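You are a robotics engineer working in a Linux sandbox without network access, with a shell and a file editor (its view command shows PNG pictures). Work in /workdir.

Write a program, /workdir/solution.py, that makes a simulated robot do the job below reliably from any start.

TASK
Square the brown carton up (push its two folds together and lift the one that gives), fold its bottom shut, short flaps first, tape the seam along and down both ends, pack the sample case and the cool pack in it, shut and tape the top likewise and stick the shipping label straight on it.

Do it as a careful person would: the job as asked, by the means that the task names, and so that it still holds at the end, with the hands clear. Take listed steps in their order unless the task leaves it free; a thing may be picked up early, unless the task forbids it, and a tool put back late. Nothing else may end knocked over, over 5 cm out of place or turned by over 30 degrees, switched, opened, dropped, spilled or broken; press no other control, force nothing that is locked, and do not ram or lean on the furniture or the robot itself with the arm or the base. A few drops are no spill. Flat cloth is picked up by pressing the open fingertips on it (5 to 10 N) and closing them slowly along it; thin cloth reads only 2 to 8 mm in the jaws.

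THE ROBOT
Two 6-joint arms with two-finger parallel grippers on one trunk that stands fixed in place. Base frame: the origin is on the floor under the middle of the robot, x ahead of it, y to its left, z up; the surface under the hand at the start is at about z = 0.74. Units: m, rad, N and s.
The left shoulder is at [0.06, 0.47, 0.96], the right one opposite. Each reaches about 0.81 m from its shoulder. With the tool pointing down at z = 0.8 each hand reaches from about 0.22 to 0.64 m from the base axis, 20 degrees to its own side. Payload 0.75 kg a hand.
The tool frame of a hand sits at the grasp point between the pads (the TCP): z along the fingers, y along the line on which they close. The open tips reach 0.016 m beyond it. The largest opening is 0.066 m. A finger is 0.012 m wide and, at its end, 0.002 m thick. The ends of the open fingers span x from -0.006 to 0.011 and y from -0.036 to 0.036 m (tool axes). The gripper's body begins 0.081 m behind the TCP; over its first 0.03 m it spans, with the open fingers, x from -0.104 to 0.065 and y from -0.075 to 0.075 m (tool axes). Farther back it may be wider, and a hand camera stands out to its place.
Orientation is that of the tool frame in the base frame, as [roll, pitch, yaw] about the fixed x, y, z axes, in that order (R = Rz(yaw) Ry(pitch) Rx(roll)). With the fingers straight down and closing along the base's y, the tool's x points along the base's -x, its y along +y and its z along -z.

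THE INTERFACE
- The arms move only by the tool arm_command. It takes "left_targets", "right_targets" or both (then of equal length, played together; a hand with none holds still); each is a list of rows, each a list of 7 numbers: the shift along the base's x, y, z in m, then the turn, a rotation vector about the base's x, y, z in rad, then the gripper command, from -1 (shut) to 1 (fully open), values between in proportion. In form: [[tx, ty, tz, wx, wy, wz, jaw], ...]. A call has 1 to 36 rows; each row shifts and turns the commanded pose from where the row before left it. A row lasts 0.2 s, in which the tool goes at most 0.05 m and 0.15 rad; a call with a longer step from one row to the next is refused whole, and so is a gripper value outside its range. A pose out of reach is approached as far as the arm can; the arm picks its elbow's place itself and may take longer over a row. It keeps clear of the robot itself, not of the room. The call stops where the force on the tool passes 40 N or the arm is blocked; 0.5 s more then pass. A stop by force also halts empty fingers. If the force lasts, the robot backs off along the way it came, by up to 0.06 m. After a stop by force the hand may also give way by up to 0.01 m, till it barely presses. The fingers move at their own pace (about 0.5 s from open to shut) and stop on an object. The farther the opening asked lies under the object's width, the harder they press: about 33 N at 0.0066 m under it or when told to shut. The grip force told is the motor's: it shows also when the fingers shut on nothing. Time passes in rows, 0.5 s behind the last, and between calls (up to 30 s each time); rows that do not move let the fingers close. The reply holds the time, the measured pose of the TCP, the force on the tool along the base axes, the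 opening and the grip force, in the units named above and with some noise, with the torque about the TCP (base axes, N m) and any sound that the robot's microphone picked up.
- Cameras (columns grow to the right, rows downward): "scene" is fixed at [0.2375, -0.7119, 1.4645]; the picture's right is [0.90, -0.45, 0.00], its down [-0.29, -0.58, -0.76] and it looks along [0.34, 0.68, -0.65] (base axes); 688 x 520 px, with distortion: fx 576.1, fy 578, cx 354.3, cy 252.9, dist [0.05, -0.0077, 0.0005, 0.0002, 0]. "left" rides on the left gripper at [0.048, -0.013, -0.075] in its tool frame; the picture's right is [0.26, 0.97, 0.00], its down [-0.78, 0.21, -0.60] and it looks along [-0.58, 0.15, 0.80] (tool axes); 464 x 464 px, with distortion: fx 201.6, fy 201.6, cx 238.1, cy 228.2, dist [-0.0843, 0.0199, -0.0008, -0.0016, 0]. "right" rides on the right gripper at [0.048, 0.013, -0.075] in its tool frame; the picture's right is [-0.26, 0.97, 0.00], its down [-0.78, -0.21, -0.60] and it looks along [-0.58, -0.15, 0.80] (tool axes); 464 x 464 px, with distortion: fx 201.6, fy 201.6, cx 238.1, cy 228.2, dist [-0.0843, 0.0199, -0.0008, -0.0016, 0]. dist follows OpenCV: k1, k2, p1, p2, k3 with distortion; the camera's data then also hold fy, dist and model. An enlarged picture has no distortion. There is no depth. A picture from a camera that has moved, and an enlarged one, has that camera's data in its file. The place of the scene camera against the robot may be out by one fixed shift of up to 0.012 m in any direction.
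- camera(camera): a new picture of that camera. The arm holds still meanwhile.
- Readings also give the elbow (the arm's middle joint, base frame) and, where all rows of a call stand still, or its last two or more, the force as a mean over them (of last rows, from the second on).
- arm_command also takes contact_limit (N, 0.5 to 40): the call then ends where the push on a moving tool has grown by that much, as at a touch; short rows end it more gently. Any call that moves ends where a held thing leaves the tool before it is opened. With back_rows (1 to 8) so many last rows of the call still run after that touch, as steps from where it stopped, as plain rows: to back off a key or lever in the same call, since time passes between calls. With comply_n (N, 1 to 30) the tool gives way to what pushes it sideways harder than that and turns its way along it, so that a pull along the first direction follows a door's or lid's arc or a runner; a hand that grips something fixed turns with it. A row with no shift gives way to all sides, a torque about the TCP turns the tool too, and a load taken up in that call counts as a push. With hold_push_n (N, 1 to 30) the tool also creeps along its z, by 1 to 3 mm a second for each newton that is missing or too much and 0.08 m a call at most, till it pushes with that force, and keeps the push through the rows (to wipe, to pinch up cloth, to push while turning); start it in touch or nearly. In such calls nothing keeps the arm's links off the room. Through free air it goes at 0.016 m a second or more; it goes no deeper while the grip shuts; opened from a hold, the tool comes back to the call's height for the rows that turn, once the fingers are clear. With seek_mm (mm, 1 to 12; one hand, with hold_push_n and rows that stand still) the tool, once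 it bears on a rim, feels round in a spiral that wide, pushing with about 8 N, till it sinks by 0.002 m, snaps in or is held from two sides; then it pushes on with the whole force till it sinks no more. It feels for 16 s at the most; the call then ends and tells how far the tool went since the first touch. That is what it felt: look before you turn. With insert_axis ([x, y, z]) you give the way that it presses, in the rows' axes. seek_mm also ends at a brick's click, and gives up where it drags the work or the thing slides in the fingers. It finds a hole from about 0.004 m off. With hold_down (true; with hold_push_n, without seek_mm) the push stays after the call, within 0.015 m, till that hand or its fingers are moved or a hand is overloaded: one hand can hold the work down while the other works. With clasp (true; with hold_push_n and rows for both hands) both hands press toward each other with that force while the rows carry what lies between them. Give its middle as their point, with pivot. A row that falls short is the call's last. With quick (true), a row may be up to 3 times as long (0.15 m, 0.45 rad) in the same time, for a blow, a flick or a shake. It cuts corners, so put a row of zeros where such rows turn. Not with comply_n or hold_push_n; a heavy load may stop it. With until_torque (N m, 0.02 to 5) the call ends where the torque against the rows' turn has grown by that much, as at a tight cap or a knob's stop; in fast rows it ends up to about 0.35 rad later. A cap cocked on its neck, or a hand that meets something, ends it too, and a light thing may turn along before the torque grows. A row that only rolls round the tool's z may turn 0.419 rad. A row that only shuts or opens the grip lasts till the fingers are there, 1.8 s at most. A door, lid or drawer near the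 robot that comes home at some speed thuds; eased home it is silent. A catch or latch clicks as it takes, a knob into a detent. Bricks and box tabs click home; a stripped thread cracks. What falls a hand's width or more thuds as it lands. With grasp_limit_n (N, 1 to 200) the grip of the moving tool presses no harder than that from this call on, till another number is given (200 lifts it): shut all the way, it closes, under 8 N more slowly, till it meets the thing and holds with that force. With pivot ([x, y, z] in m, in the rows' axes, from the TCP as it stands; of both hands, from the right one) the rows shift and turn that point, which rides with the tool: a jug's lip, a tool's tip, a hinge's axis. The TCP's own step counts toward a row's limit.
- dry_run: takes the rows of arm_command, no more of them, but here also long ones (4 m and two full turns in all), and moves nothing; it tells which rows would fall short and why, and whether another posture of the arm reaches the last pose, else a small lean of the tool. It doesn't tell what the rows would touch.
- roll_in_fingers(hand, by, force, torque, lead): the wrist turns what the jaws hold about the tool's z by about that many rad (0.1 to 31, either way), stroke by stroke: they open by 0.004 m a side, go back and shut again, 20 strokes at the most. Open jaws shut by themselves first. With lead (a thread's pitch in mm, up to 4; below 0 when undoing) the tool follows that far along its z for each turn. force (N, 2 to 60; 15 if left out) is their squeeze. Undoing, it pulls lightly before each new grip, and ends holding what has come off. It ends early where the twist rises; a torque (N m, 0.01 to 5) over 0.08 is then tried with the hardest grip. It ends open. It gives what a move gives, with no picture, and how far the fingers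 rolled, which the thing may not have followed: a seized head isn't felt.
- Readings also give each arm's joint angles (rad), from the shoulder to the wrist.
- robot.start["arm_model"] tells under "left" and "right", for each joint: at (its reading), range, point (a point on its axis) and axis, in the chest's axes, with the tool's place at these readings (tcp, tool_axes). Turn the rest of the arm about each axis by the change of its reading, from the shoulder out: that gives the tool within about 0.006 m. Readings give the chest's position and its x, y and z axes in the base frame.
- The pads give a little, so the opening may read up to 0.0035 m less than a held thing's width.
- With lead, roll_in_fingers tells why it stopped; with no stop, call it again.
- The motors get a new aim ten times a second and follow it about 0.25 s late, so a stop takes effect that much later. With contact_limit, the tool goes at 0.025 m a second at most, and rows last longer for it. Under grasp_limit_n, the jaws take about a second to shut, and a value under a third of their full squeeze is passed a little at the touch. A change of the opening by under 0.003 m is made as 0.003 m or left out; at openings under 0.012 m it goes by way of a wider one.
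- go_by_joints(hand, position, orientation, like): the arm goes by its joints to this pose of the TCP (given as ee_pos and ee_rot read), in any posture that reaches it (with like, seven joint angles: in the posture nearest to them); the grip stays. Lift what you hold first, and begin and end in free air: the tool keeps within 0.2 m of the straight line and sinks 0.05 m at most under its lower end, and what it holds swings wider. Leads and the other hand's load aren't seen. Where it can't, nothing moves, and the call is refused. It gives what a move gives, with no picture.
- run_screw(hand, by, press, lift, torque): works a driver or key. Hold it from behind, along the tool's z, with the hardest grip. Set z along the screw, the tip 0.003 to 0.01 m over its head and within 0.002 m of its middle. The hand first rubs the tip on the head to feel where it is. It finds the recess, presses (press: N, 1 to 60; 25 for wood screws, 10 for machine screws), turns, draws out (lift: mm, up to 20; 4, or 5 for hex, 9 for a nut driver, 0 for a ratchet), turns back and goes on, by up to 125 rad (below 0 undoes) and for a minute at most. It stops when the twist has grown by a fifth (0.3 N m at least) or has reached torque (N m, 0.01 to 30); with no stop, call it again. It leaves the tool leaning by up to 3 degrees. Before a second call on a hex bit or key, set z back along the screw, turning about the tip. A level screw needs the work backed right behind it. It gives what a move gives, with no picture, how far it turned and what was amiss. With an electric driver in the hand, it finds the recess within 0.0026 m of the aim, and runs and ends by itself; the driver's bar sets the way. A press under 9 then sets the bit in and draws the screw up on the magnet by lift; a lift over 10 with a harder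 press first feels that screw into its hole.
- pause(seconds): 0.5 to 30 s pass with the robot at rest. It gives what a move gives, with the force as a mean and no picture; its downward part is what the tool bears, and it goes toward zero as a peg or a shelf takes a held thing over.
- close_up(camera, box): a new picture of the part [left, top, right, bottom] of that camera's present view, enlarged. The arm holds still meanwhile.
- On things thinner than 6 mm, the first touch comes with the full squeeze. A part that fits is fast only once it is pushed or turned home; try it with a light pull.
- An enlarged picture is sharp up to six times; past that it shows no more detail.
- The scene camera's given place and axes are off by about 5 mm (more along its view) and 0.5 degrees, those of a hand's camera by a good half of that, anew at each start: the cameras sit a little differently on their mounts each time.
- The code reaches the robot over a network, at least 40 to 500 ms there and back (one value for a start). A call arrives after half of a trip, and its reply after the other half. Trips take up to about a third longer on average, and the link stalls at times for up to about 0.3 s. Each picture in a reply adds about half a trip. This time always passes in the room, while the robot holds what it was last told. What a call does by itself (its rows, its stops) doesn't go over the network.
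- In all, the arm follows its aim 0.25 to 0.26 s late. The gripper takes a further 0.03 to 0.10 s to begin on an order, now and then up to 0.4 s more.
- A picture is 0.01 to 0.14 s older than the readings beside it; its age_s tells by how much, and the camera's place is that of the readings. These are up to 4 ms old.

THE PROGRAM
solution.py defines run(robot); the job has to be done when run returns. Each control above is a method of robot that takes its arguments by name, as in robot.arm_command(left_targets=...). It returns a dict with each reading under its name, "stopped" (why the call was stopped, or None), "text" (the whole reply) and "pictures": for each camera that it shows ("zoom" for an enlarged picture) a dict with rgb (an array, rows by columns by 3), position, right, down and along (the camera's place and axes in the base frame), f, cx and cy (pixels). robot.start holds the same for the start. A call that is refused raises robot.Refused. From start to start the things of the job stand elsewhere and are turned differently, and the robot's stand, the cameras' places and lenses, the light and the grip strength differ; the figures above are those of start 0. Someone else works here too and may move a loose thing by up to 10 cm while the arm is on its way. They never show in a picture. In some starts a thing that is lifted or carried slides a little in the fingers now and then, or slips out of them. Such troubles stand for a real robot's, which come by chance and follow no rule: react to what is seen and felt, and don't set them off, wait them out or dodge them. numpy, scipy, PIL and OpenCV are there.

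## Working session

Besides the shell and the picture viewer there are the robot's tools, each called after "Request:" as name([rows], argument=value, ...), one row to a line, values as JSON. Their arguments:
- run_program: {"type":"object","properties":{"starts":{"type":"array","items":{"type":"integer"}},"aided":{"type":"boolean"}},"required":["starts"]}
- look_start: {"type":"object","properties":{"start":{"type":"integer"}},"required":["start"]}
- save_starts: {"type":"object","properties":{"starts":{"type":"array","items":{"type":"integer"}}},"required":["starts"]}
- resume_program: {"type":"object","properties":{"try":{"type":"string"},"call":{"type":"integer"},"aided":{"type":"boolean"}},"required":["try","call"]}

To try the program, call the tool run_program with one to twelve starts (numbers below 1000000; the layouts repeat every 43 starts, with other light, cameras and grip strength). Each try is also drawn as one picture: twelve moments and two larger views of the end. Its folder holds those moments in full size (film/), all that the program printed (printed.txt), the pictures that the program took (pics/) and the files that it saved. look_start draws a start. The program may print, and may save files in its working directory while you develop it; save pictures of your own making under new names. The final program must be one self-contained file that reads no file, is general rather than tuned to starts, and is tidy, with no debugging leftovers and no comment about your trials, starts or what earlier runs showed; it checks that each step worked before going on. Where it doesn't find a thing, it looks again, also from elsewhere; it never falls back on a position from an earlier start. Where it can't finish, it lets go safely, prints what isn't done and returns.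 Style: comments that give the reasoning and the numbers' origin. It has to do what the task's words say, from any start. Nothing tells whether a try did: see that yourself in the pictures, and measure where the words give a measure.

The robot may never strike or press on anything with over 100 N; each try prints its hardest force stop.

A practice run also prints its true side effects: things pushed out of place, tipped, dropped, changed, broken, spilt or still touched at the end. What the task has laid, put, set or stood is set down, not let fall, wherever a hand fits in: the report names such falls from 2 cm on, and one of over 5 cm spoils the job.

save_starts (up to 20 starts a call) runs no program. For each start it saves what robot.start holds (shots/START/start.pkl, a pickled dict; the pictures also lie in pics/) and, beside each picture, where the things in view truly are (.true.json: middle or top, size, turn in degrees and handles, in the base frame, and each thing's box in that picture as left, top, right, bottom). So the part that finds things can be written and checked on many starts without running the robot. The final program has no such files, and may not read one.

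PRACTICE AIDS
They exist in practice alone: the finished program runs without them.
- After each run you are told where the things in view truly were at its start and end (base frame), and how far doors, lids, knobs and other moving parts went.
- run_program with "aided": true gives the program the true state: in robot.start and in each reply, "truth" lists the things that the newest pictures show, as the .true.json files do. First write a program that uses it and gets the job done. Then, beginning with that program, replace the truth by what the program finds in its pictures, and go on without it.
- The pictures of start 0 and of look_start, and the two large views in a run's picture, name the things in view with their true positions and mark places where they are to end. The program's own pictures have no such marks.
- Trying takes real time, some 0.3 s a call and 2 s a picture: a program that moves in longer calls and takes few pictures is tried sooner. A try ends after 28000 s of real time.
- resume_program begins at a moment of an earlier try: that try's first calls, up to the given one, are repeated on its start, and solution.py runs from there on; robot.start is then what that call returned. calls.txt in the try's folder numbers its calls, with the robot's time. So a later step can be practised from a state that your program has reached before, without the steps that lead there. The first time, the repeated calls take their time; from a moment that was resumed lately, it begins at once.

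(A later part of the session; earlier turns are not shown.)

Request:
run_program(starts=[3289,3312,3315,3318,3321,3324,3328,3330,3331,3334,3344,3349])

```text
start 3289: the program ran to its end; ended at 1256 s after 819 calls; force stops 0; side effects: none; picture: runs/129_start3289/film.png
truly, at the start (base frame, m): brown carton middle [0.368, -0.186, 0.742], turned -82.0 degrees; sample case middle [0.37, 0.033, 0.771], turned -174.0 degrees; brown carton inside top [0.324, -0.192, 0.816], turned -82.0 degrees; cool pack middle [0.358, 0.137, 0.761], turned -174.0 degrees; shipping label middle [0.536, 0.033, 0.815], turned -81.0 degrees; cold goods tray middle [0.364, 0.085, 0.748], turned -174.0 degrees; brown carton left wall middle [0.364, -0.154, 0.748], turned to 2.0 degrees (shut 90.0, open 0.0); label feeder middle [0.562, 0.037, 0.777], turned -81.0 degrees; brown carton left bottom flap middle [0.281, -0.165, 0.748], turned to 0.0 degrees (shut 90.0, open 0.0); brown carton front bottom flap middle [0.282, -0.198, 0.742], turned to 0.0 degrees (shut 90.0, open 0.0); brown carton back wall middle [0.388, -0.33, 0.751], turned to 178.0 degrees (shut 90.0, open 0.0); brown carton left top flap middle [0.447, -0.143, 0.748], turned to 0.0 degrees (shut 90.0, open 0.0); brown carton front top flap middle [0.455, -0.174, 0.742], turned to 0.0 degrees (shut 90.0, open 0.0); brown carton back bottom flap middle [0.301, -0.342, 0.751], turned to 0.0 degrees (shut 90.0, open 0.0); brown carton back top flap middle [0.475, -0.318, 0.751], turned to 0.0 degrees (shut 90.0, open 0.0); red tape gun middle [0.386, -0.575, 0.769], turned -2.0 degrees
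truly, at the end (base frame, m): brown carton middle [0.384, -0.211, 0.792], turned 177.0 degrees; shipping label middle [0.39, -0.115, 0.845], turned -93.0 degrees; brown carton front top flap middle [0.386, -0.174, 0.843], turned to 90.1 degrees (shut 90.0, open 0.0); brown carton right top flap middle [0.315, -0.132, 0.839], turned to 89.9 degrees (shut 90.0, open 0.0); cold goods tray middle [0.363, 0.085, 0.748], turned -174.0 degrees; brown carton left top flap middle [0.455, -0.141, 0.839], turned to 90.3 degrees (shut 90.0, open 0.0); brown carton back top flap middle [0.384, -0.099, 0.843], turned to 90.3 degrees (shut 90.0, open 0.0); brown carton right wall middle [0.278, -0.131, 0.792], turned to 87.4 degrees (shut 90.0, open 0.0); brown carton back wall middle [0.385, -0.062, 0.792], turned to 92.6 degrees (shut 90.0, open 0.0); red tape gun middle [0.376, -0.576, 0.769], turned 1.0 degrees; brown carton left wall middle [0.492, -0.141, 0.792], turned to 87.4 degrees (shut 90.0, open 0.0); label feeder middle [0.562, 0.037, 0.777], turned -81.0 degrees
truly, parts that move: brown carton left wall turns from 90 (shut) to 0 (open) degrees: 2 at the start, 2 to 135 on the way, 87.4 at the end; brown carton left bottom flap turns from 90 (shut) to 0 (open) degrees: 0 at the start, 0 to 152.8 on the way, 89.7 at the end; brown carton front bottom flap turns from 90 (shut) to 0 (open) degrees: 0 at the start, -2.1 to 90.4 on the way, 90 at the end; brown carton back wall turns from 90 (shut) to 0 (open) degrees: 178 at the start, 45 to 178 on the way, 92.6 at the end; brown carton left top flap turns from 90 (shut) to 0 (open) degrees: 0 at the start, 0 to 149.2 on the way, 90.3 at the end; brown carton front top flap turns from 90 (shut) to 0 (open) degrees: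 0 at the start, -67.1 to 90.4 on the way, 90.1 at the end; brown carton back bottom flap turns from 90 (shut) to 0 (open) degrees: 0 at the start, 0 to 90.5 on the way, 90 at the end; brown carton back top flap turns from 90 (shut) to 0 (open) degrees: 0 at the start, -73.4 to 90.4 on the way, 90.3 at the end
Could not square the carton up: the fingers did not come down on the table beside the carton.
The carton is packed, taped and labelled.

start 3312: the program ran to its end; ended at 1184 s after 836 calls; force stops 0; side effects: none; picture: runs/129_start3312/film.png
truly, at the start (base frame, m): brown carton middle [0.386, -0.147, 0.742], turned -78.0 degrees; sample case middle [0.446, 0.139, 0.771], turned -103.0 degrees; brown carton inside top [0.342, -0.156, 0.816], turned -78.0 degrees; cool pack middle [0.344, 0.163, 0.761], turned -103.0 degrees; shipping label middle [0.586, 0.09, 0.815], turned -79.0 degrees; brown carton back bottom flap middle [0.331, -0.307, 0.751], turned to 0.0 degrees (shut 90.0, open 0.0); brown carton back wall middle [0.416, -0.288, 0.751], turned to 178.0 degrees (shut 90.0, open 0.0); brown carton front bottom flap middle [0.3, -0.165, 0.742], turned to 0.0 degrees (shut 90.0, open 0.0); cold goods tray middle [0.395, 0.151, 0.748], turned -103.0 degrees; brown carton left bottom flap middle [0.297, -0.132, 0.748], turned to 0.0 degrees (shut 90.0, open 0.0); brown carton left wall middle [0.379, -0.115, 0.748], turned to 2.0 degrees (shut 90.0, open 0.0); brown carton right bottom flap middle [0.341, -0.338, 0.744], turned to -0.0 degrees (shut 90.0, open 0.0); brown carton right wall middle [0.423, -0.32, 0.744], turned to 2.0 degrees (shut 90.0, open 0.0); brown carton back top flap middle [0.502, -0.27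, 0.751], turned to 0.0 degrees (shut 90.0, open 0.0); brown carton front top flap middle [0.471, -0.128, 0.742], turned to 0.0 degrees (shut 90.0, open 0.0); brown carton left top flap middle [0.46, -0.097, 0.748], turned to 0.0 degrees (shut 90.0, open 0.0)
truly, at the end (base frame, m): brown carton middle [0.379, -0.212, 0.792], turned 177.0 degrees; shipping label middle [0.378, -0.114, 0.845], turned -94.0 degrees; brown carton front top flap middle [0.381, -0.175, 0.843], turned to 90.1 degrees (shut 90.0, open 0.0); brown carton right top flap middle [0.312, -0.133, 0.839], turned to 89.9 degrees (shut 90.0, open 0.0); cold goods tray middle [0.395, 0.151, 0.748], turned -103.0 degrees; brown carton left top flap middle [0.451, -0.142, 0.839], turned to 89.9 degrees (shut 90.0, open 0.0); brown carton back top flap middle [0.382, -0.1, 0.843], turned to 90.2 degrees (shut 90.0, open 0.0); brown carton right wall middle [0.275, -0.131, 0.792], turned to 88.8 degrees (shut 90.0, open 0.0); red tape gun middle [0.464, -0.503, 0.769], turned 4.0 degrees; brown carton back wall middle [0.384, -0.063, 0.792], turned to 91.2 degrees (shut 90.0, open 0.0); brown carton left wall middle [0.488, -0.143, 0.792], turned to 88.8 degrees (shut 90.0, open 0.0); label feeder middle [0.612, 0.095, 0.777], turned -79.0 degrees
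truly, parts that move: brown carton back bottom flap turns from 90 (shut) to 0 (open) degrees: 0 at the start, 0 to 90.6 on the way, 90 at the end; brown carton back wall turns from 90 (shut) to 0 (open) degrees: 178 at the start, 45 to 178 on the way, 91.2 at the end; brown carton front bottom flap turns from 90 (shut) to 0 (open) degrees: 0 at the start, -1.9 to 90.5 on the way, 90 at the end; brown carton left bottom flap turns from 90 (shut) to 0 (open) degrees: 0 at the start, 0 to 153.7 on the way, 89.7 at the end; brown carton left wall turns from 90 (shut) to 0 (open) degrees: 2 at the start, 2 to 135 on the way, 88.8 at the end; brown carton right bottom flap turns from 90 (shut) to 0 (open) degrees: -0 at the start, -0 to 152.5 on the way, 89.7 at the end; brown carton right wall turns from 90 (shut) to 0 (open) degrees: 2 at the start, 2 to 135 on the way, 88.8 at the end; brown carton back top flap turns from 90 (shut) to 0 (open) degrees: 0 at the start, -75.4 to 90.4 on the way, 90.2 at the end
Could not square the carton up: a fingertip has slid over its fold.
The carton is packed, taped and labelled.

start 3315: the program ran to its end; ended at 1355 s after 819 calls; force stops 0; side effects: none; picture: runs/129_start3315/film.png
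truly, at the start (base frame, m): brown carton middle [0.476, -0.159, 0.742], turned -106.0 degrees; sample case middle [0.501, 0.137, 0.771], turned -88.0 degrees; brown carton inside top [0.433, -0.147, 0.816], turned -106.0 degrees; cool pack middle [0.397, 0.132, 0.761], turned -88.0 degrees; shipping label middle [0.663, 0.128, 0.815], turned -112.0 degrees; brown carton front bottom flap middle [0.392, -0.135, 0.742], turned to 0.0 degrees (shut 90.0, open 0.0); brown carton left bottom flap middle [0.404, -0.104, 0.748], turned to 0.0 degrees (shut 90.0, open 0.0); brown carton back bottom flap middle [0.352, -0.274, 0.751], turned to 0.0 degrees (shut 90.0, open 0.0); brown carton left wall middle [0.485, -0.127, 0.748], turned to 2.0 degrees (shut 90.0, open 0.0); brown carton back wall middle [0.436, -0.298, 0.751], turned to 178.0 degrees (shut 90.0, open 0.0); brown carton left top flap middle [0.565, -0.15, 0.748], turned to 0.0 degrees (shut 90.0, open 0.0); brown carton front top flap middle [0.56, -0.183, 0.742], turned to 0.0 degrees (shut 90.0, open 0.0); brown carton back top flap middle [0.521, -0.322, 0.751], turned to 0.0 degrees (shut 90.0, open 0.0); cold goods tray middle [0.449, 0.134, 0.748], turned -88.0 degrees
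truly, at the end (base frame, m): brown carton middle [0.391, -0.213, 0.792], turned 176.0 degrees; shipping label middle [0.397, -0.116, 0.845], turned -93.0 degrees; brown carton front top flap middle [0.393, -0.177, 0.843], turned to 90.1 degrees (shut 90.0, open 0.0); brown carton right top flap middle [0.324, -0.133, 0.839], turned to 89.9 degrees (shut 90.0, open 0.0); brown carton left top flap middle [0.463, -0.145, 0.839], turned to 89.9 degrees (shut 90.0, open 0.0); brown carton back top flap middle [0.394, -0.102, 0.843], turned to 90.2 degrees (shut 90.0, open 0.0); brown carton right wall middle [0.287, -0.132, 0.792], turned to 88.1 degrees (shut 90.0, open 0.0); cold goods tray middle [0.449, 0.134, 0.748], turned -88.0 degrees; brown carton back wall middle [0.396, -0.065, 0.792], turned to 91.9 degrees (shut 90.0, open 0.0); brown carton left wall middle [0.5, -0.146, 0.792], turned to 88.1 degrees (shut 90.0, open 0.0); red tape gun middle [0.525, -0.47, 0.769], turned -14.0 degrees
truly, parts that move: brown carton front bottom flap turns from 90 (shut) to 0 (open) degrees: 0 at the start, -2.2 to 90.5 on the way, 90 at the end; brown carton left bottom flap turns from 90 (shut) to 0 (open) degrees: 0 at the start, 0 to 153.4 on the way, 89.7 at the end; brown carton back bottom flap turns from 90 (shut) to 0 (open) degrees: 0 at the start, 0 to 90.5 on the way, 90 at the end; brown carton left wall turns from 90 (shut) to 0 (open) degrees: 2 at the start, 2 to 135 on the way, 88.1 at the end; brown carton back wall turns from 90 (shut) to 0 (open) degrees: 178 at the start, 45 to 178 on the way, 91.9 at the end; brown carton left top flap turns from 90 (shut) to 0 (open) degrees: 0 at the start, 0 to 145.5 on the way, 89.9 at the end; brown carton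 front top flap turns from 90 (shut) to 0 (open) degrees: 0 at the start, -65.6 to 90.4 on the way, 90.1 at the end; brown carton back top flap turns from 90 (shut) to 0 (open) degrees: 0 at the start, -77.8 to 90.4 on the way, 90.2 at the end
The carton is packed, taped and labelled.

start 3318: the program ran to its end; ended at 1329 s after 788 calls; force stops 0; side effects: none; picture: runs/129_start3318/film.png
truly, at the start (base frame, m): brown carton middle [0.412, -0.085, 0.742], turned -106.0 degrees; sample case middle [0.405, 0.221, 0.771], turned 2.0 degrees; brown carton inside top [0.369, -0.073, 0.816], turned -106.0 degrees; cool pack middle [0.41, 0.117, 0.761], turned 2.0 degrees; shipping label middle [0.578, 0.154, 0.815], turned -62.0 degrees; cold goods tray middle [0.408, 0.169, 0.748], turned 2.0 degrees; brown carton back bottom flap middle [0.288, -0.201, 0.751], turned to 0.0 degrees (shut 90.0, open 0.0); brown carton front bottom flap middle [0.327, -0.061, 0.742], turned to 0.0 degrees (shut 90.0, open 0.0); brown carton left bottom flap middle [0.34, -0.031, 0.748], turned to 0.0 degrees (shut 90.0, open 0.0); brown carton back wall middle [0.372, -0.225, 0.751], turned to 178.0 degrees (shut 90.0, open 0.0); brown carton left wall middle [0.421, -0.054, 0.748], turned to 2.0 degrees (shut 90.0, open 0.0); label feeder middle [0.601, 0.166, 0.777], turned -62.0 degrees; brown carton back top flap middle [0.456, -0.249, 0.751], turned to 0.0 degrees (shut 90.0, open 0.0); brown carton left top flap middle [0.501, -0.077, 0.748], turned to 0.0 degrees (shut 90.0, open 0.0); brown carton front top flap middle [0.496, -0.109, 0.742], turned to 0.0 degrees (shut 90.0, open 0.0)
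truly, at the end (base frame, m): brown carton middle [0.386, -0.216, 0.792], turned 176.0 degrees; shipping label middle [0.386, -0.118, 0.845], turned -93.0 degrees; brown carton front top flap middle [0.388, -0.179, 0.843], turned to 90.1 degrees (shut 90.0, open 0.0); brown carton right top flap middle [0.318, -0.136, 0.839], turned to 90.0 degrees (shut 90.0, open 0.0); cold goods tray middle [0.407, 0.169, 0.748], turned 2.0 degrees; brown carton left top flap middle [0.457, -0.147, 0.839], turned to 90.4 degrees (shut 90.0, open 0.0); brown carton back top flap middle [0.387, -0.104, 0.843], turned to 90.3 degrees (shut 90.0, open 0.0); brown carton right wall middle [0.281, -0.135, 0.792], turned to 87.6 degrees (shut 90.0, open 0.0); red tape gun middle [0.469, -0.442, 0.769], turned 21.0 degrees; brown carton back wall middle [0.389, -0.067, 0.792], turned to 92.4 degrees (shut 90.0, open 0.0); brown carton left wall middle [0.494, -0.148, 0.792], turned to 87.6 degrees (shut 90.0, open 0.0); label feeder middle [0.601, 0.166, 0.777], turned -62.0 degrees
truly, parts that move: brown carton back bottom flap turns from 90 (shut) to 0 (open) degrees: 0 at the start, 0 to 90.5 on the way, 90.1 at the end; brown carton front bottom flap turns from 90 (shut) to 0 (open) degrees: 0 at the start, -2.1 to 90.5 on the way, 90 at the end; brown carton left bottom flap turns from 90 (shut) to 0 (open) degrees: 0 at the start, 0 to 153.4 on the way, 89.7 at the end; brown carton back wall turns from 90 (shut) to 0 (open) degrees: 178 at the start, 45 to 178 on the way, 92.4 at the end; brown carton left wall turns from 90 (shut) to 0 (open) degrees: 2 at the start, 2 to 135 on the way, 87.6 at the end; brown carton back top flap turns from 90 (shut) to 0 (open) degrees: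 0 at the start, -79.1 to 90.4 on the way, 90.3 at the end; brown carton left top flap turns from 90 (shut) to 0 (open) degrees: 0 at the start, 0 to 149.4 on the way, 90.4 at the end; brown carton front top flap turns from 90 (shut) to 0 (open) degrees: 0 at the start, -69.3 to 90.4 on the way, 90.1 at the end
The carton is packed, taped and labelled.

start 3321: the program ran to its end; ended at 1364 s after 851 calls; force stops 0; side effects: none; picture: runs/129_start3321/film.png
truly, at the start (base frame, m): sample case middle [0.405, 0.155, 0.771], turned 166.0 degrees; brown carton inside top [0.441, -0.046, 0.816], turned -125.0 degrees; cool pack middle [0.43, 0.256, 0.761], turned 166.0 degrees; shipping label middle [0.63, 0.168, 0.815], turned -107.0 degrees; brown carton back wall middle [0.395, -0.19, 0.751], turned to 178.0 degrees (shut 90.0, open 0.0); brown carton back bottom flap middle [0.323, -0.141, 0.751], turned to 0.0 degrees (shut 90.0, open 0.0); brown carton back top flap middle [0.467, -0.24, 0.751], turned to 0.0 degrees (shut 90.0, open 0.0); brown carton front bottom flap middle [0.405, -0.021, 0.742], turned to 0.0 degrees (shut 90.0, open 0.0); brown carton left wall middle [0.496, -0.044, 0.748], turned to 2.0 degrees (shut 90.0, open 0.0); brown carton left bottom flap middle [0.427, 0.003, 0.748], turned to 0.0 degrees (shut 90.0, open 0.0); cold goods tray middle [0.417, 0.206, 0.748], turned 166.0 degrees; brown carton front top flap middle [0.549, -0.121, 0.742], turned to 0.0 degrees (shut 90.0, open 0.0); brown carton left top flap middle [0.565, -0.092, 0.748], turned to 0.0 degrees (shut 90.0, open 0.0); label feeder middle [0.655, 0.16, 0.777], turned -107.0 degrees; red tape gun middle [0.478, -0.489, 0.769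], turned -19.0 degrees; carton leaflet middle [0.799, -0.222, 0.873], turned -89.0 degrees
truly, at the end (base frame, m): brown carton middle [0.383, -0.213, 0.792], turned 176.0 degrees; shipping label middle [0.385, -0.118, 0.845], turned -95.0 degrees; brown carton front top flap middle [0.386, -0.176, 0.843], turned to 90.2 degrees (shut 90.0, open 0.0); brown carton right top flap middle [0.316, -0.132, 0.839], turned to 89.9 degrees (shut 90.0, open 0.0); brown carton left top flap middle [0.455, -0.145, 0.839], turned to 90.0 degrees (shut 90.0, open 0.0); cold goods tray middle [0.417, 0.206, 0.748], turned 166.0 degrees; brown carton back top flap middle [0.385, -0.101, 0.843], turned to 90.3 degrees (shut 90.0, open 0.0); brown carton right wall middle [0.279, -0.131, 0.792], turned to 87.4 degrees (shut 90.0, open 0.0); red tape gun middle [0.471, -0.484, 0.769], turned -16.0 degrees; brown carton back wall middle [0.387, -0.065, 0.792], turned to 92.6 degrees (shut 90.0, open 0.0); brown carton left wall middle [0.492, -0.146, 0.792], turned to 87.4 degrees (shut 90.0, open 0.0); label feeder middle [0.655, 0.16, 0.777], turned -107.0 degrees
truly, parts that move: brown carton back wall turns from 90 (shut) to 0 (open) degrees: 178 at the start, 45 to 178 on the way, 92.6 at the end; brown carton back bottom flap turns from 90 (shut) to 0 (open) degrees: 0 at the start, 0 to 90.4 on the way, 90.1 at the end; brown carton back top flap turns from 90 (shut) to 0 (open) degrees: 0 at the start, -77.6 to 90.4 on the way, 90.3 at the end; brown carton front bottom flap turns from 90 (shut) to 0 (open) degrees: 0 at the start, -1.9 to 90.4 on the way, 90 at the end; brown carton left wall turns from 90 (shut) to 0 (open) degrees: 2 at the start, 2 to 135 on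 the way, 87.4 at the end; brown carton left bottom flap turns from 90 (shut) to 0 (open) degrees: 0 at the start, 0 to 152 on the way, 89.7 at the end; brown carton front top flap turns from 90 (shut) to 0 (open) degrees: 0 at the start, -68.8 to 90.4 on the way, 90.2 at the end; brown carton left top flap turns from 90 (shut) to 0 (open) degrees: 0 at the start, 0 to 147.4 on the way, 90 at the end
Could not pack the sample case: the sample case has been moved.
The carton is packed, taped and labelled.

start 3324: the program ran to its end; ended at 1380 s after 779 calls; force stops 0; side effects: none; picture: runs/129_start3324/film.png
truly, at the start (base frame, m): sample case middle [0.423, 0.128, 0.771], turned -176.0 degrees; brown carton inside top [0.426, -0.148, 0.816], turned -130.0 degrees; cool pack middle [0.415, 0.232, 0.761], turned -176.0 degrees; shipping label middle [0.601, 0.103, 0.815], turned -74.0 degrees; brown carton back bottom flap middle [0.299, -0.231, 0.751], turned to 0.0 degrees (shut 90.0, open 0.0); brown carton back wall middle [0.366, -0.288, 0.751], turned to 178.0 degrees (shut 90.0, open 0.0); brown carton front bottom flap middle [0.393, -0.121, 0.742], turned to 0.0 degrees (shut 90.0, open 0.0); brown carton left bottom flap middle [0.417, -0.098, 0.748], turned to 0.0 degrees (shut 90.0, open 0.0); brown carton left wall middle [0.481, -0.152, 0.748], turned to 2.0 degrees (shut 90.0, open 0.0); brown carton back top flap middle [0.433, -0.344, 0.751], turned to 0.0 degrees (shut 90.0, open 0.0); cold goods tray middle [0.419, 0.18, 0.748], turned -176.0 degrees; brown carton front top flap middle [0.527, -0.234, 0.742], turned to 0.0 degrees (shut 90.0, open 0.0); brown carton left top flap middle [0.545, -0.207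, 0.748], turned to 0.0 degrees (shut 90.0, open 0.0); label feeder middle [0.626, 0.111, 0.777], turned -74.0 degrees; red tape gun middle [0.439, -0.53, 0.769], turned -22.0 degrees
truly, at the end (base frame, m): brown carton middle [0.388, -0.21, 0.792], turned 175.0 degrees; shipping label middle [0.394, -0.112, 0.845], turned -94.0 degrees; brown carton front top flap middle [0.39, -0.174, 0.843], turned to 90.2 degrees (shut 90.0, open 0.0); brown carton right top flap middle [0.321, -0.129, 0.839], turned to 89.9 degrees (shut 90.0, open 0.0); cold goods tray middle [0.419, 0.18, 0.748], turned -176.0 degrees; brown carton left top flap middle [0.46, -0.143, 0.839], turned to 89.9 degrees (shut 90.0, open 0.0); brown carton back top flap middle [0.39, -0.099, 0.843], turned to 90.2 degrees (shut 90.0, open 0.0); brown carton right wall middle [0.284, -0.128, 0.792], turned to 87.4 degrees (shut 90.0, open 0.0); red tape gun middle [0.434, -0.523, 0.769], turned -20.0 degrees; brown carton back wall middle [0.393, -0.062, 0.792], turned to 92.6 degrees (shut 90.0, open 0.0); brown carton left wall middle [0.497, -0.144, 0.792], turned to 87.4 degrees (shut 90.0, open 0.0); label feeder middle [0.626, 0.111, 0.777], turned -74.0 degrees
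truly, parts that move: brown carton back bottom flap turns from 90 (shut) to 0 (open) degrees: 0 at the start, 0 to 90.5 on the way, 90.1 at the end; brown carton back wall turns from 90 (shut) to 0 (open) degrees: 178 at the start, 45 to 178 on the way, 92.6 at the end; brown carton front bottom flap turns from 90 (shut) to 0 (open) degrees: 0 at the start, -2 to 90.4 on the way, 90 at the end; brown carton left bottom flap turns from 90 (shut) to 0 (open) degrees: 0 at the start, 0 to 154.1 on the way, 89.7 at the end; brown carton left wall turns from 90 (shut) to 0 (open) degrees: 2 at the start, 2 to 135 on the way, 87.4 at the end; brown carton back top flap turns from 90 (shut) to 0 (open) degrees: 0 at the start, -64.1 to 90.4 on the way, 90.2 at the end; brown carton front top flap turns from 90 (shut) to 0 (open) degrees: 0 at the start, -70.4 to 90.4 on the way, 90.2 at the end; brown carton left top flap turns from 90 (shut) to 0 (open) degrees: 0 at the start, 0 to 144 on the way, 89.9 at the end
The carton is packed, taped and labelled.

start 3328: the program ran to its end; ended at 1260 s after 907 calls; force stops 0; side effects: none; picture: runs/129_start3328/film.png
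truly, at the start (base frame, m): sample case middle [0.448, 0.148, 0.771], turned -101.0 degrees; brown carton inside top [0.381, -0.153, 0.816], turned -114.0 degrees; cool pack middle [0.345, 0.167, 0.761], turned -101.0 degrees; shipping label middle [0.602, 0.097, 0.815], turned -112.0 degrees; brown carton left bottom flap middle [0.359, -0.107, 0.748], turned to 0.0 degrees (shut 90.0, open 0.0); brown carton front bottom flap middle [0.342, -0.135, 0.742], turned to 0.0 degrees (shut 90.0, open 0.0); brown carton left wall middle [0.435, -0.142, 0.748], turned to 2.0 degrees (shut 90.0, open 0.0); brown carton back bottom flap middle [0.282, -0.267, 0.751], turned to 0.0 degrees (shut 90.0, open 0.0); brown carton back wall middle [0.362, -0.304, 0.751], turned to 178.0 degrees (shut 90.0, open 0.0); cold goods tray middle [0.397, 0.158, 0.748], turned -101.0 degrees; brown carton left top flap middle [0.511, -0.176, 0.748], turned to 0.0 degrees (shut 90.0, open 0.0); brown carton front top flap middle [0.501, -0.208, 0.742], turned to 0.0 degrees (shut 90.0, open 0.0); brown carton back top flap middle [0.442, -0.34, 0.751], turned to 0.0 degrees (shut 90.0, open 0.0); label feeder middle [0.626, 0.088, 0.777], turned -112.0 degrees
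truly, at the end (base frame, m): brown carton middle [0.378, -0.204, 0.792], turned 177.0 degrees; shipping label middle [0.375, -0.108, 0.845], turned -94.0 degrees; brown carton front top flap middle [0.38, -0.167, 0.843], turned to 90.2 degrees (shut 90.0, open 0.0); brown carton right top flap middle [0.31, -0.125, 0.839], turned to 89.9 degrees (shut 90.0, open 0.0); cold goods tray middle [0.397, 0.158, 0.748], turned -101.0 degrees; brown carton left top flap middle [0.45, -0.134, 0.839], turned to 89.9 degrees (shut 90.0, open 0.0); brown carton back top flap middle [0.38, -0.092, 0.843], turned to 90.2 degrees (shut 90.0, open 0.0); brown carton right wall middle [0.273, -0.124, 0.792], turned to 88.3 degrees (shut 90.0, open 0.0); brown carton back wall middle [0.382, -0.056, 0.792], turned to 91.7 degrees (shut 90.0, open 0.0); red tape gun middle [0.485, -0.501, 0.769], turned -11.0 degrees; brown carton left wall middle [0.487, -0.135, 0.792], turned to 88.3 degrees (shut 90.0, open 0.0); label feeder middle [0.626, 0.088, 0.777], turned -112.0 degrees
truly, parts that move: brown carton left bottom flap turns from 90 (shut) to 0 (open) degrees: 0 at the start, 0 to 153.8 on the way, 89.7 at the end; brown carton front bottom flap turns from 90 (shut) to 0 (open) degrees: 0 at the start, -2 to 90.5 on the way, 90 at the end; brown carton left wall turns from 90 (shut) to 0 (open) degrees: 2 at the start, 2 to 135 on the way, 88.3 at the end; brown carton back bottom flap turns from 90 (shut) to 0 (open) degrees: 0 at the start, 0 to 90.6 on the way, 90 at the end; brown carton back wall turns from 90 (shut) to 0 (open) degrees: 178 at the start, 45 to 178 on the way, 91.7 at the end; brown carton left top flap turns from 90 (shut) to 0 (open) degrees: 0 at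 the start, 0 to 146.7 on the way, 89.9 at the end; brown carton front top flap turns from 90 (shut) to 0 (open) degrees: 0 at the start, -66.7 to 90.5 on the way, 90.2 at the end; brown carton back top flap turns from 90 (shut) to 0 (open) degrees: 0 at the start, -81.8 to 90.4 on the way, 90.2 at the end
Could not square the carton up: a fingertip has slid over its fold.
Could not pack the sample case: the sample case has been moved.
The carton is packed, taped and labelled.

start 3330: the program ran to its end; ended at 1703 s after 1054 calls; force stops 0; side effects: none; picture: runs/129_start3330/film.png
truly, at the start (base frame, m): brown carton middle [0.333, 0.041, 0.742], turned -102.0 degrees; sample case middle [0.341, 0.344, 0.771], turned 9.0 degrees; brown carton inside top [0.29, 0.05, 0.816], turned -102.0 degrees; cool pack middle [0.358, 0.242, 0.761], turned 9.0 degrees; shipping label middle [0.556, 0.227, 0.815], turned -105.0 degrees; brown carton left bottom flap middle [0.258, 0.09, 0.748], turned to 0.0 degrees (shut 90.0, open 0.0); brown carton left wall middle [0.34, 0.073, 0.748], turned to 2.0 degrees (shut 90.0, open 0.0); brown carton front bottom flap middle [0.248, 0.059, 0.742], turned to 0.0 degrees (shut 90.0, open 0.0); brown carton back wall middle [0.303, -0.101, 0.751], turned to 178.0 degrees (shut 90.0, open 0.0); brown carton back bottom flap middle [0.218, -0.083, 0.751], turned to 0.0 degrees (shut 90.0, open 0.0); brown carton left top flap middle [0.422, 0.055, 0.748], turned to 0.0 degrees (shut 90.0, open 0.0); brown carton front top flap middle [0.419, 0.023, 0.742], turned to 0.0 degrees (shut 90.0, open 0.0); brown carton back top flap middle [0.389, -0.119, 0.751], turned to 0.0 degrees (shut 90.0,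 open 0.0); cold goods tray middle [0.35, 0.293, 0.748], turned 9.0 degrees; label feeder middle [0.581, 0.221, 0.777], turned -105.0 degrees
truly, at the end (base frame, m): brown carton middle [0.384, -0.217, 0.792], turned 176.0 degrees; shipping label middle [0.385, -0.123, 0.845], turned -94.0 degrees; brown carton front top flap middle [0.387, -0.18, 0.843], turned to 90.1 degrees (shut 90.0, open 0.0); brown carton right top flap middle [0.316, -0.137, 0.839], turned to 89.9 degrees (shut 90.0, open 0.0); red tape gun middle [0.41, -0.438, 0.769], turned -22.0 degrees; brown carton left top flap middle [0.456, -0.149, 0.839], turned to 89.9 degrees (shut 90.0, open 0.0); brown carton back top flap middle [0.385, -0.105, 0.843], turned to 90.2 degrees (shut 90.0, open 0.0); brown carton right wall middle [0.279, -0.136, 0.792], turned to 87.4 degrees (shut 90.0, open 0.0); cold goods tray middle [0.35, 0.293, 0.748], turned 9.0 degrees; brown carton back wall middle [0.387, -0.068, 0.792], turned to 92.6 degrees (shut 90.0, open 0.0); brown carton left wall middle [0.493, -0.149, 0.792], turned to 87.4 degrees (shut 90.0, open 0.0); label feeder middle [0.581, 0.221, 0.777], turned -105.0 degrees
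truly, parts that move: brown carton left bottom flap turns from 90 (shut) to 0 (open) degrees: 0 at the start, 0 to 151.7 on the way, 89.7 at the end; brown carton left wall turns from 90 (shut) to 0 (open) degrees: 2 at the start, 2 to 135 on the way, 87.4 at the end; brown carton front bottom flap turns from 90 (shut) to 0 (open) degrees: 0 at the start, -2.1 to 90.4 on the way, 90 at the end; brown carton back wall turns from 90 (shut) to 0 (open) degrees: 178 at the start, 45 to 178 on the way, 92.6 at the end; brown carton back bottom flap turns from 90 (shut) to 0 (open) degrees: 0 at the start, 0 to 90.4 on the way, 90 at the end; brown carton left top flap turns from 90 (shut) to 0 (open) degrees: 0 at the start, 0 to 146.4 on the way, 89.9 at the end; brown carton front top flap turns from 90 (shut) to 0 (open) degrees: 0 at the start, -67.7 to 90.4 on the way, 90.1 at the end; brown carton back top flap turns from 90 (shut) to 0 (open) degrees: 0 at the start, -76.8 to 90.4 on the way, 90.2 at the end
Could not see that the top's tape goes down both ends: an end wall is bare.
The carton is packed, taped and labelled.

start 3331: the program ran to its end; ended at 151 s after 94 calls; force stops 0; side effects: none; picture: runs/129_start3331/film.png
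truly, at the start (base frame, m): brown carton middle [0.348, -0.099, 0.742], turned -60.0 degrees; sample case middle [0.307, 0.144, 0.771], turned 92.0 degrees; brown carton inside top [0.31, -0.121, 0.816], turned -60.0 degrees; cool pack middle [0.41, 0.148, 0.761], turned 92.0 degrees; shipping label middle [0.591, 0.142, 0.815], turned -92.0 degrees; brown carton left bottom flap middle [0.259, -0.112, 0.748], turned to 0.0 degrees (shut 90.0, open 0.0); brown carton front bottom flap middle [0.272, -0.142, 0.742], turned to 0.0 degrees (shut 90.0, open 0.0); brown carton left wall middle [0.332, -0.071, 0.748], turned to 2.0 degrees (shut 90.0, open 0.0); brown carton back bottom flap middle [0.344, -0.268, 0.751], turned to 0.0 degrees (shut 90.0, open 0.0); brown carton back wall middle [0.42, -0.225, 0.751], turned to 178.0 degrees (shut 90.0, open 0.0); cold goods tray middle [0.358, 0.146, 0.748], turned 92.0 degrees; brown carton left top flap middle [0.405, -0.03, 0.748], turned to 0.0 degrees (shut 90.0, open 0.0); brown carton front top flap middle [0.425, -0.056, 0.742], turned to 0.0 degrees (shut 90.0, open 0.0); brown carton back top flap middle [0.496, -0.182, 0.751], turned to 0.0 degrees (shut 90.0, open 0.0); red tape gun middle [0.408, -0.437, 0.769], turned 7.0 degrees; label feeder middle [0.616, 0.141, 0.777], turned -92.0 degrees
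truly, at the end (base frame, m): brown carton middle [0.334, -0.098, 0.742], turned -89.0 degrees; sample case middle [0.307, 0.144, 0.771], turned 92.0 degrees; brown carton inside top [0.289, -0.099, 0.816], turned -89.0 degrees; cool pack middle [0.41, 0.148, 0.761], turned 92.0 degrees; shipping label middle [0.591, 0.142, 0.815], turned -92.0 degrees; cold goods tray middle [0.358, 0.146, 0.748], turned 92.0 degrees; red tape gun middle [0.408, -0.437, 0.769], turned 7.0 degrees; brown carton right bottom flap middle [0.254, -0.277, 0.744], turned to 0.0 degrees (shut 90.0, open 0.0); brown carton back wall middle [0.337, -0.243, 0.751], turned to 178.0 degrees (shut 90.0, open 0.0); brown carton back bottom flap middle [0.25, -0.245, 0.751], turned to 0.0 degrees (shut 90.0, open 0.0); brown carton back top flap middle [0.425, -0.24, 0.751], turned to 0.0 degrees (shut 90.0, open 0.0); brown carton left wall middle [0.333, -0.065, 0.748], turned to 2.0 degrees (shut 90.0, open 0.0); brown carton left bottom flap middle [0.249, -0.067, 0.748], turned to 0.0 degrees (shut 90.0, open 0.0); brown carton left top flap middle [0.416, -0.063, 0.748], turned to 0.0 degrees (shut 90.0, open 0.0); brown carton front bottom flap middle [0.246, -0.1, 0.742], turned to -0.0 degrees (shut 90.0, open 0.0); brown carton front top flap middle [0.421, -0.095, 0.742], turned to -0.0 degrees (shut 90.0, open 0.0)
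truly, parts that move: brown carton left bottom flap turns from 90 (shut) to 0 (open) degrees: 0 at the start, 0 to 0 on the way, 0 at the end; brown carton front bottom flap turns from 90 (shut) to 0 (open) degrees: 0 at the start, 0 to 0 on the way, -0 at the end; brown carton left wall turns from 90 (shut) to 0 (open) degrees: 2 at the start, 2 to 2 on the way, 2 at the end; brown carton back bottom flap turns from 90 (shut) to 0 (open) degrees: 0 at the start, 0 to 0 on the way, 0 at the end; brown carton back wall turns from 90 (shut) to 0 (open) degrees: 178 at the start, 178 to 178 on the way, 178 at the end; brown carton left top flap turns from 90 (shut) to 0 (open) degrees: 0 at the start, 0 to 0 on the way, 0 at the end; brown carton front top flap turns from 90 (shut) to 0 (open) degrees: 0 at the start, 0 to 0 on the way, -0 at the end; brown carton back top flap turns from 90 (shut) to 0 (open) degrees: 0 at the start, 0 to 0 on the way, 0 at the end
Could not square the carton up: there is no room to square the carton.
Could not square the carton up: there is no room to square the carton.
Could not square the carton up: there is no room to square the carton.
Could not square the carton up: there is no room to square the carton.
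Could not square the carton up: there is no room to square the carton.
Not done: square the carton up; turn it bottom up; fold the bottom's short flaps; fold the bottom's long flaps; tape the bottom; lay the tape gun aside; see that the bottom's tape goes down both ends; tip the carton on its end; stand it upright; open its top wide; pack the cool pack; pack the sample case; fold the top shut; tape the top; put the tape gun back; see that the top's tape goes down both ends; stick the label on; take the hands away.

start 3334: the program ran to its end; ended at 1361 s after 817 calls; force stops 0; side effects: none; picture: runs/129_start3334/film.png
truly, at the start (base frame, m): brown carton middle [0.467, -0.028, 0.742], turned -90.0 degrees; sample case middle [0.439, 0.174, 0.771], turned -177.0 degrees; brown carton inside top [0.422, -0.028, 0.816], turned -90.0 degrees; cool pack middle [0.435, 0.278, 0.761], turned -177.0 degrees; shipping label middle [0.636, 0.19, 0.815], turned -90.0 degrees; brown carton back bottom flap middle [0.379, -0.173, 0.751], turned to 0.0 degrees (shut 90.0, open 0.0); brown carton front bottom flap middle [0.379, -0.028, 0.742], turned to 0.0 degrees (shut 90.0, open 0.0); brown carton left bottom flap middle [0.383, 0.005, 0.748], turned to 0.0 degrees (shut 90.0, open 0.0); brown carton back wall middle [0.467, -0.173, 0.751], turned to 178.0 degrees (shut 90.0, open 0.0); brown carton left wall middle [0.467, 0.005, 0.748], turned to 2.0 degrees (shut 90.0, open 0.0); cold goods tray middle [0.437, 0.226, 0.748], turned -177.0 degrees; brown carton back top flap middle [0.555, -0.173, 0.751], turned to 0.0 degrees (shut 90.0, open 0.0); brown carton front top flap middle [0.555, -0.028, 0.742], turned to 0.0 degrees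 (shut 90.0, open 0.0); brown carton left top flap middle [0.551, 0.005, 0.748], turned to 0.0 degrees (shut 90.0, open 0.0); red tape gun middle [0.507, -0.4, 0.769], turned 0.0 degrees; label feeder middle [0.662, 0.19, 0.777], turned -90.0 degrees
truly, at the end (base frame, m): brown carton middle [0.392, -0.212, 0.792], turned 175.0 degrees; shipping label middle [0.395, -0.116, 0.845], turned -94.0 degrees; brown carton front top flap middle [0.395, -0.175, 0.843], turned to 90.2 degrees (shut 90.0, open 0.0); brown carton right top flap middle [0.325, -0.131, 0.839], turned to 89.9 degrees (shut 90.0, open 0.0); brown carton left top flap middle [0.465, -0.145, 0.839], turned to 89.9 degrees (shut 90.0, open 0.0); brown carton back top flap middle [0.395, -0.1, 0.843], turned to 90.2 degrees (shut 90.0, open 0.0); brown carton right wall middle [0.288, -0.129, 0.792], turned to 87.3 degrees (shut 90.0, open 0.0); cold goods tray middle [0.437, 0.226, 0.748], turned -177.0 degrees; red tape gun middle [0.499, -0.397, 0.769], turned 1.0 degrees; brown carton back wall middle [0.398, -0.064, 0.792], turned to 92.7 degrees (shut 90.0, open 0.0); brown carton left wall middle [0.501, -0.146, 0.792], turned to 87.3 degrees (shut 90.0, open 0.0); label feeder middle [0.662, 0.19, 0.777], turned -90.0 degrees
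truly, parts that move: brown carton back bottom flap turns from 90 (shut) to 0 (open) degrees: 0 at the start, 0 to 90.4 on the way, 90 at the end; brown carton front bottom flap turns from 90 (shut) to 0 (open) degrees: 0 at the start, -2 to 90.4 on the way, 90 at the end; brown carton left bottom flap turns from 90 (shut) to 0 (open) degrees: 0 at the start, 0 to 154.7 on the way, 89.7 at the end; brown carton back wall turns from 90 (shut) to 0 (open) degrees: 178 at the start, 45 to 178 on the way, 92.7 at the end; brown carton left wall turns from 90 (shut) to 0 (open) degrees: 2 at the start, 2 to 135 on the way, 87.3 at the end; brown carton back top flap turns from 90 (shut) to 0 (open) degrees: 0 at the start, -75.7 to 90.4 on the way, 90.2 at the end; brown carton front top flap turns from 90 (shut) to 0 (open) degrees: 0 at the start, -65.4 to 90.4 on the way, 90.2 at the end; brown carton left top flap turns from 90 (shut) to 0 (open) degrees: 0 at the start, 0 to 147.7 on the way, 89.9 at the end
The carton is packed, taped and labelled.

start 3344: the program ran to its end; ended at 1123 s after 789 calls; force stops 0; side effects: none; picture: runs/129_start3344/film.png
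truly, at the start (base frame, m): brown carton middle [0.342, -0.109, 0.742], turned -76.0 degrees; sample case middle [0.343, 0.149, 0.771], turned 161.0 degrees; brown carton inside top [0.298, -0.12, 0.816], turned -76.0 degrees; cool pack middle [0.377, 0.248, 0.761], turned 161.0 degrees; shipping label middle [0.553, 0.153, 0.815], turned -88.0 degrees; brown carton back wall middle [0.376, -0.25, 0.751], turned to 178.0 degrees (shut 90.0, open 0.0); brown carton left wall middle [0.334, -0.078, 0.748], turned to 2.0 degrees (shut 90.0, open 0.0); brown carton front top flap middle [0.427, -0.089, 0.742], turned to 0.0 degrees (shut 90.0, open 0.0); brown carton back top flap middle [0.461, -0.23, 0.751], turned to 0.0 degrees (shut 90.0, open 0.0); brown carton left top flap middle [0.415, -0.058, 0.748], turned to 0.0 degrees (shut 90.0, open 0.0); brown carton front bottom flap middle [0.257, -0.13, 0.742], turned to 0.0 degrees (shut 90.0, open 0.0); brown carton back bottom flap middle [0.291, -0.271, 0.751], turned to 0.0 degrees (shut 90.0, open 0.0); brown carton left bottom flap middle [0.253, -0.097, 0.748], turned to 0.0 degrees (shut 90.0, open 0.0); cold goods tray middle [0.36, 0.198, 0.748], turned 161.0 degrees; label feeder middle [0.579, 0.154, 0.777], turned -88.0 degrees; red tape gun middle [0.442, -0.46, 0.769], turned -9.0 degrees
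truly, at the end (base frame, m): brown carton middle [0.387, -0.209, 0.792], turned 176.0 degrees; shipping label middle [0.392, -0.112, 0.845], turned -94.0 degrees; brown carton front top flap middle [0.39, -0.172, 0.843], turned to 90.2 degrees (shut 90.0, open 0.0); brown carton right top flap middle [0.32, -0.128, 0.839], turned to 89.9 degrees (shut 90.0, open 0.0); cold goods tray middle [0.36, 0.198, 0.748], turned 161.0 degrees; red tape gun middle [0.438, -0.453, 0.769], turned -6.0 degrees; brown carton left top flap middle [0.459, -0.141, 0.839], turned to 89.9 degrees (shut 90.0, open 0.0); brown carton back top flap middle [0.389, -0.097, 0.843], turned to 90.2 degrees (shut 90.0, open 0.0); brown carton right wall middle [0.283, -0.127, 0.792], turned to 87.3 degrees (shut 90.0, open 0.0); brown carton back wall middle [0.391, -0.06, 0.792], turned to 92.7 degrees (shut 90.0, open 0.0); brown carton left wall middle [0.496, -0.142, 0.792], turned to 87.3 degrees (shut 90.0, open 0.0); label feeder middle [0.579, 0.154, 0.777], turned -88.0 degrees
truly, parts that move: brown carton back wall turns from 90 (shut) to 0 (open) degrees: 178 at the start, 45 to 178 on the way, 92.7 at the end; brown carton left wall turns from 90 (shut) to 0 (open) degrees: 2 at the start, 2 to 135 on the way, 87.3 at the end; brown carton front top flap turns from 90 (shut) to 0 (open) degrees: 0 at the start, -68.6 to 90.4 on the way, 90.2 at the end; brown carton back top flap turns from 90 (shut) to 0 (open) degrees: 0 at the start, -76.8 to 90.4 on the way, 90.2 at the end; brown carton left top flap turns from 90 (shut) to 0 (open) degrees: 0 at the start, 0 to 144.6 on the way, 89.9 at the end; brown carton front bottom flap turns from 90 (shut) to 0 (open) degrees: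 0 at the start, -2 to 90.4 on the way, 90.1 at the end; brown carton back bottom flap turns from 90 (shut) to 0 (open) degrees: 0 at the start, 0 to 90.4 on the way, 90 at the end; brown carton left bottom flap turns from 90 (shut) to 0 (open) degrees: 0 at the start, 0 to 153.1 on the way, 89.7 at the end
The carton is packed, taped and labelled.

start 3349: the program ran to its end; ended at 1396 s after 812 calls; force stops 0; side effects: none; picture: runs/129_start3349/film.png
truly, at the start (base frame, m): brown carton middle [0.345, -0.101, 0.742], turned -53.0 degrees; sample case middle [0.398, 0.144, 0.771], turned -161.0 degrees; brown carton inside top [0.309, -0.127, 0.816], turned -53.0 degrees; cool pack middle [0.364, 0.242, 0.761], turned -161.0 degrees; shipping label middle [0.565, 0.097, 0.815], turned -83.0 degrees; cold goods tray middle [0.381, 0.193, 0.748], turned -161.0 degrees; brown carton left wall middle [0.325, -0.074, 0.748], turned to 2.0 degrees (shut 90.0, open 0.0); brown carton left bottom flap middle [0.258, -0.125, 0.748], turned to 0.0 degrees (shut 90.0, open 0.0); brown carton front bottom flap middle [0.275, -0.153, 0.742], turned to 0.0 degrees (shut 90.0, open 0.0); brown carton left top flap middle [0.392, -0.024, 0.748], turned to 0.0 degrees (shut 90.0, open 0.0); brown carton back wall middle [0.431, -0.217, 0.751], turned to 178.0 degrees (shut 90.0, open 0.0); brown carton front top flap middle [0.415, -0.048, 0.742], turned to 0.0 degrees (shut 90.0, open 0.0); brown carton back bottom flap middle [0.361, -0.269, 0.751], turned to 0.0 degrees (shut 90.0, open 0.0); brown carton back top flap middle [0.502, -0.164, 0.751], turned to 0.0 degrees (shut 90.0, open 0.0); label feeder middle [0.591, 0.1, 0.777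], turned -83.0 degrees
truly, at the end (base frame, m): brown carton middle [0.38, -0.205, 0.792], turned 178.0 degrees; shipping label middle [0.38, -0.109, 0.845], turned -93.0 degrees; brown carton front top flap middle [0.382, -0.168, 0.843], turned to 90.1 degrees (shut 90.0, open 0.0); brown carton right top flap middle [0.313, -0.128, 0.839], turned to 89.8 degrees (shut 90.0, open 0.0); cold goods tray middle [0.381, 0.193, 0.748], turned -161.0 degrees; red tape gun middle [0.401, -0.49, 0.769], turned -17.0 degrees; brown carton left top flap middle [0.452, -0.132, 0.839], turned to 89.8 degrees (shut 90.0, open 0.0); brown carton back top flap middle [0.384, -0.093, 0.843], turned to 90.2 degrees (shut 90.0, open 0.0); brown carton right wall middle [0.276, -0.127, 0.792], turned to 89.8 degrees (shut 90.0, open 0.0); brown carton back wall middle [0.385, -0.056, 0.792], turned to 90.2 degrees (shut 90.0, open 0.0); brown carton left wall middle [0.489, -0.133, 0.792], turned to 89.8 degrees (shut 90.0, open 0.0); label feeder middle [0.591, 0.1, 0.777], turned -83.0 degrees
truly, parts that move: brown carton left wall turns from 90 (shut) to 0 (open) degrees: 2 at the start, 2 to 135 on the way, 89.8 at the end; brown carton left bottom flap turns from 90 (shut) to 0 (open) degrees: 0 at the start, 0 to 153.3 on the way, 89.7 at the end; brown carton front bottom flap turns from 90 (shut) to 0 (open) degrees: 0 at the start, -2 to 90.6 on the way, 90 at the end; brown carton left top flap turns from 90 (shut) to 0 (open) degrees: 0 at the start, 0 to 148.2 on the way, 89.8 at the end; brown carton back wall turns from 90 (shut) to 0 (open) degrees: 178 at the start, 45 to 178 on the way, 90.2 at the end; brown carton front top flap turns from 90 (shut) to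 0 (open) degrees: 0 at the start, -67.2 to 90.8 on the way, 90.1 at the end; brown carton back bottom flap turns from 90 (shut) to 0 (open) degrees: 0 at the start, 0 to 90.7 on the way, 90 at the end; brown carton back top flap turns from 90 (shut) to 0 (open) degrees: 0 at the start, -74.7 to 90.4 on the way, 90.2 at the end
The carton is packed, taped and labelled.
```

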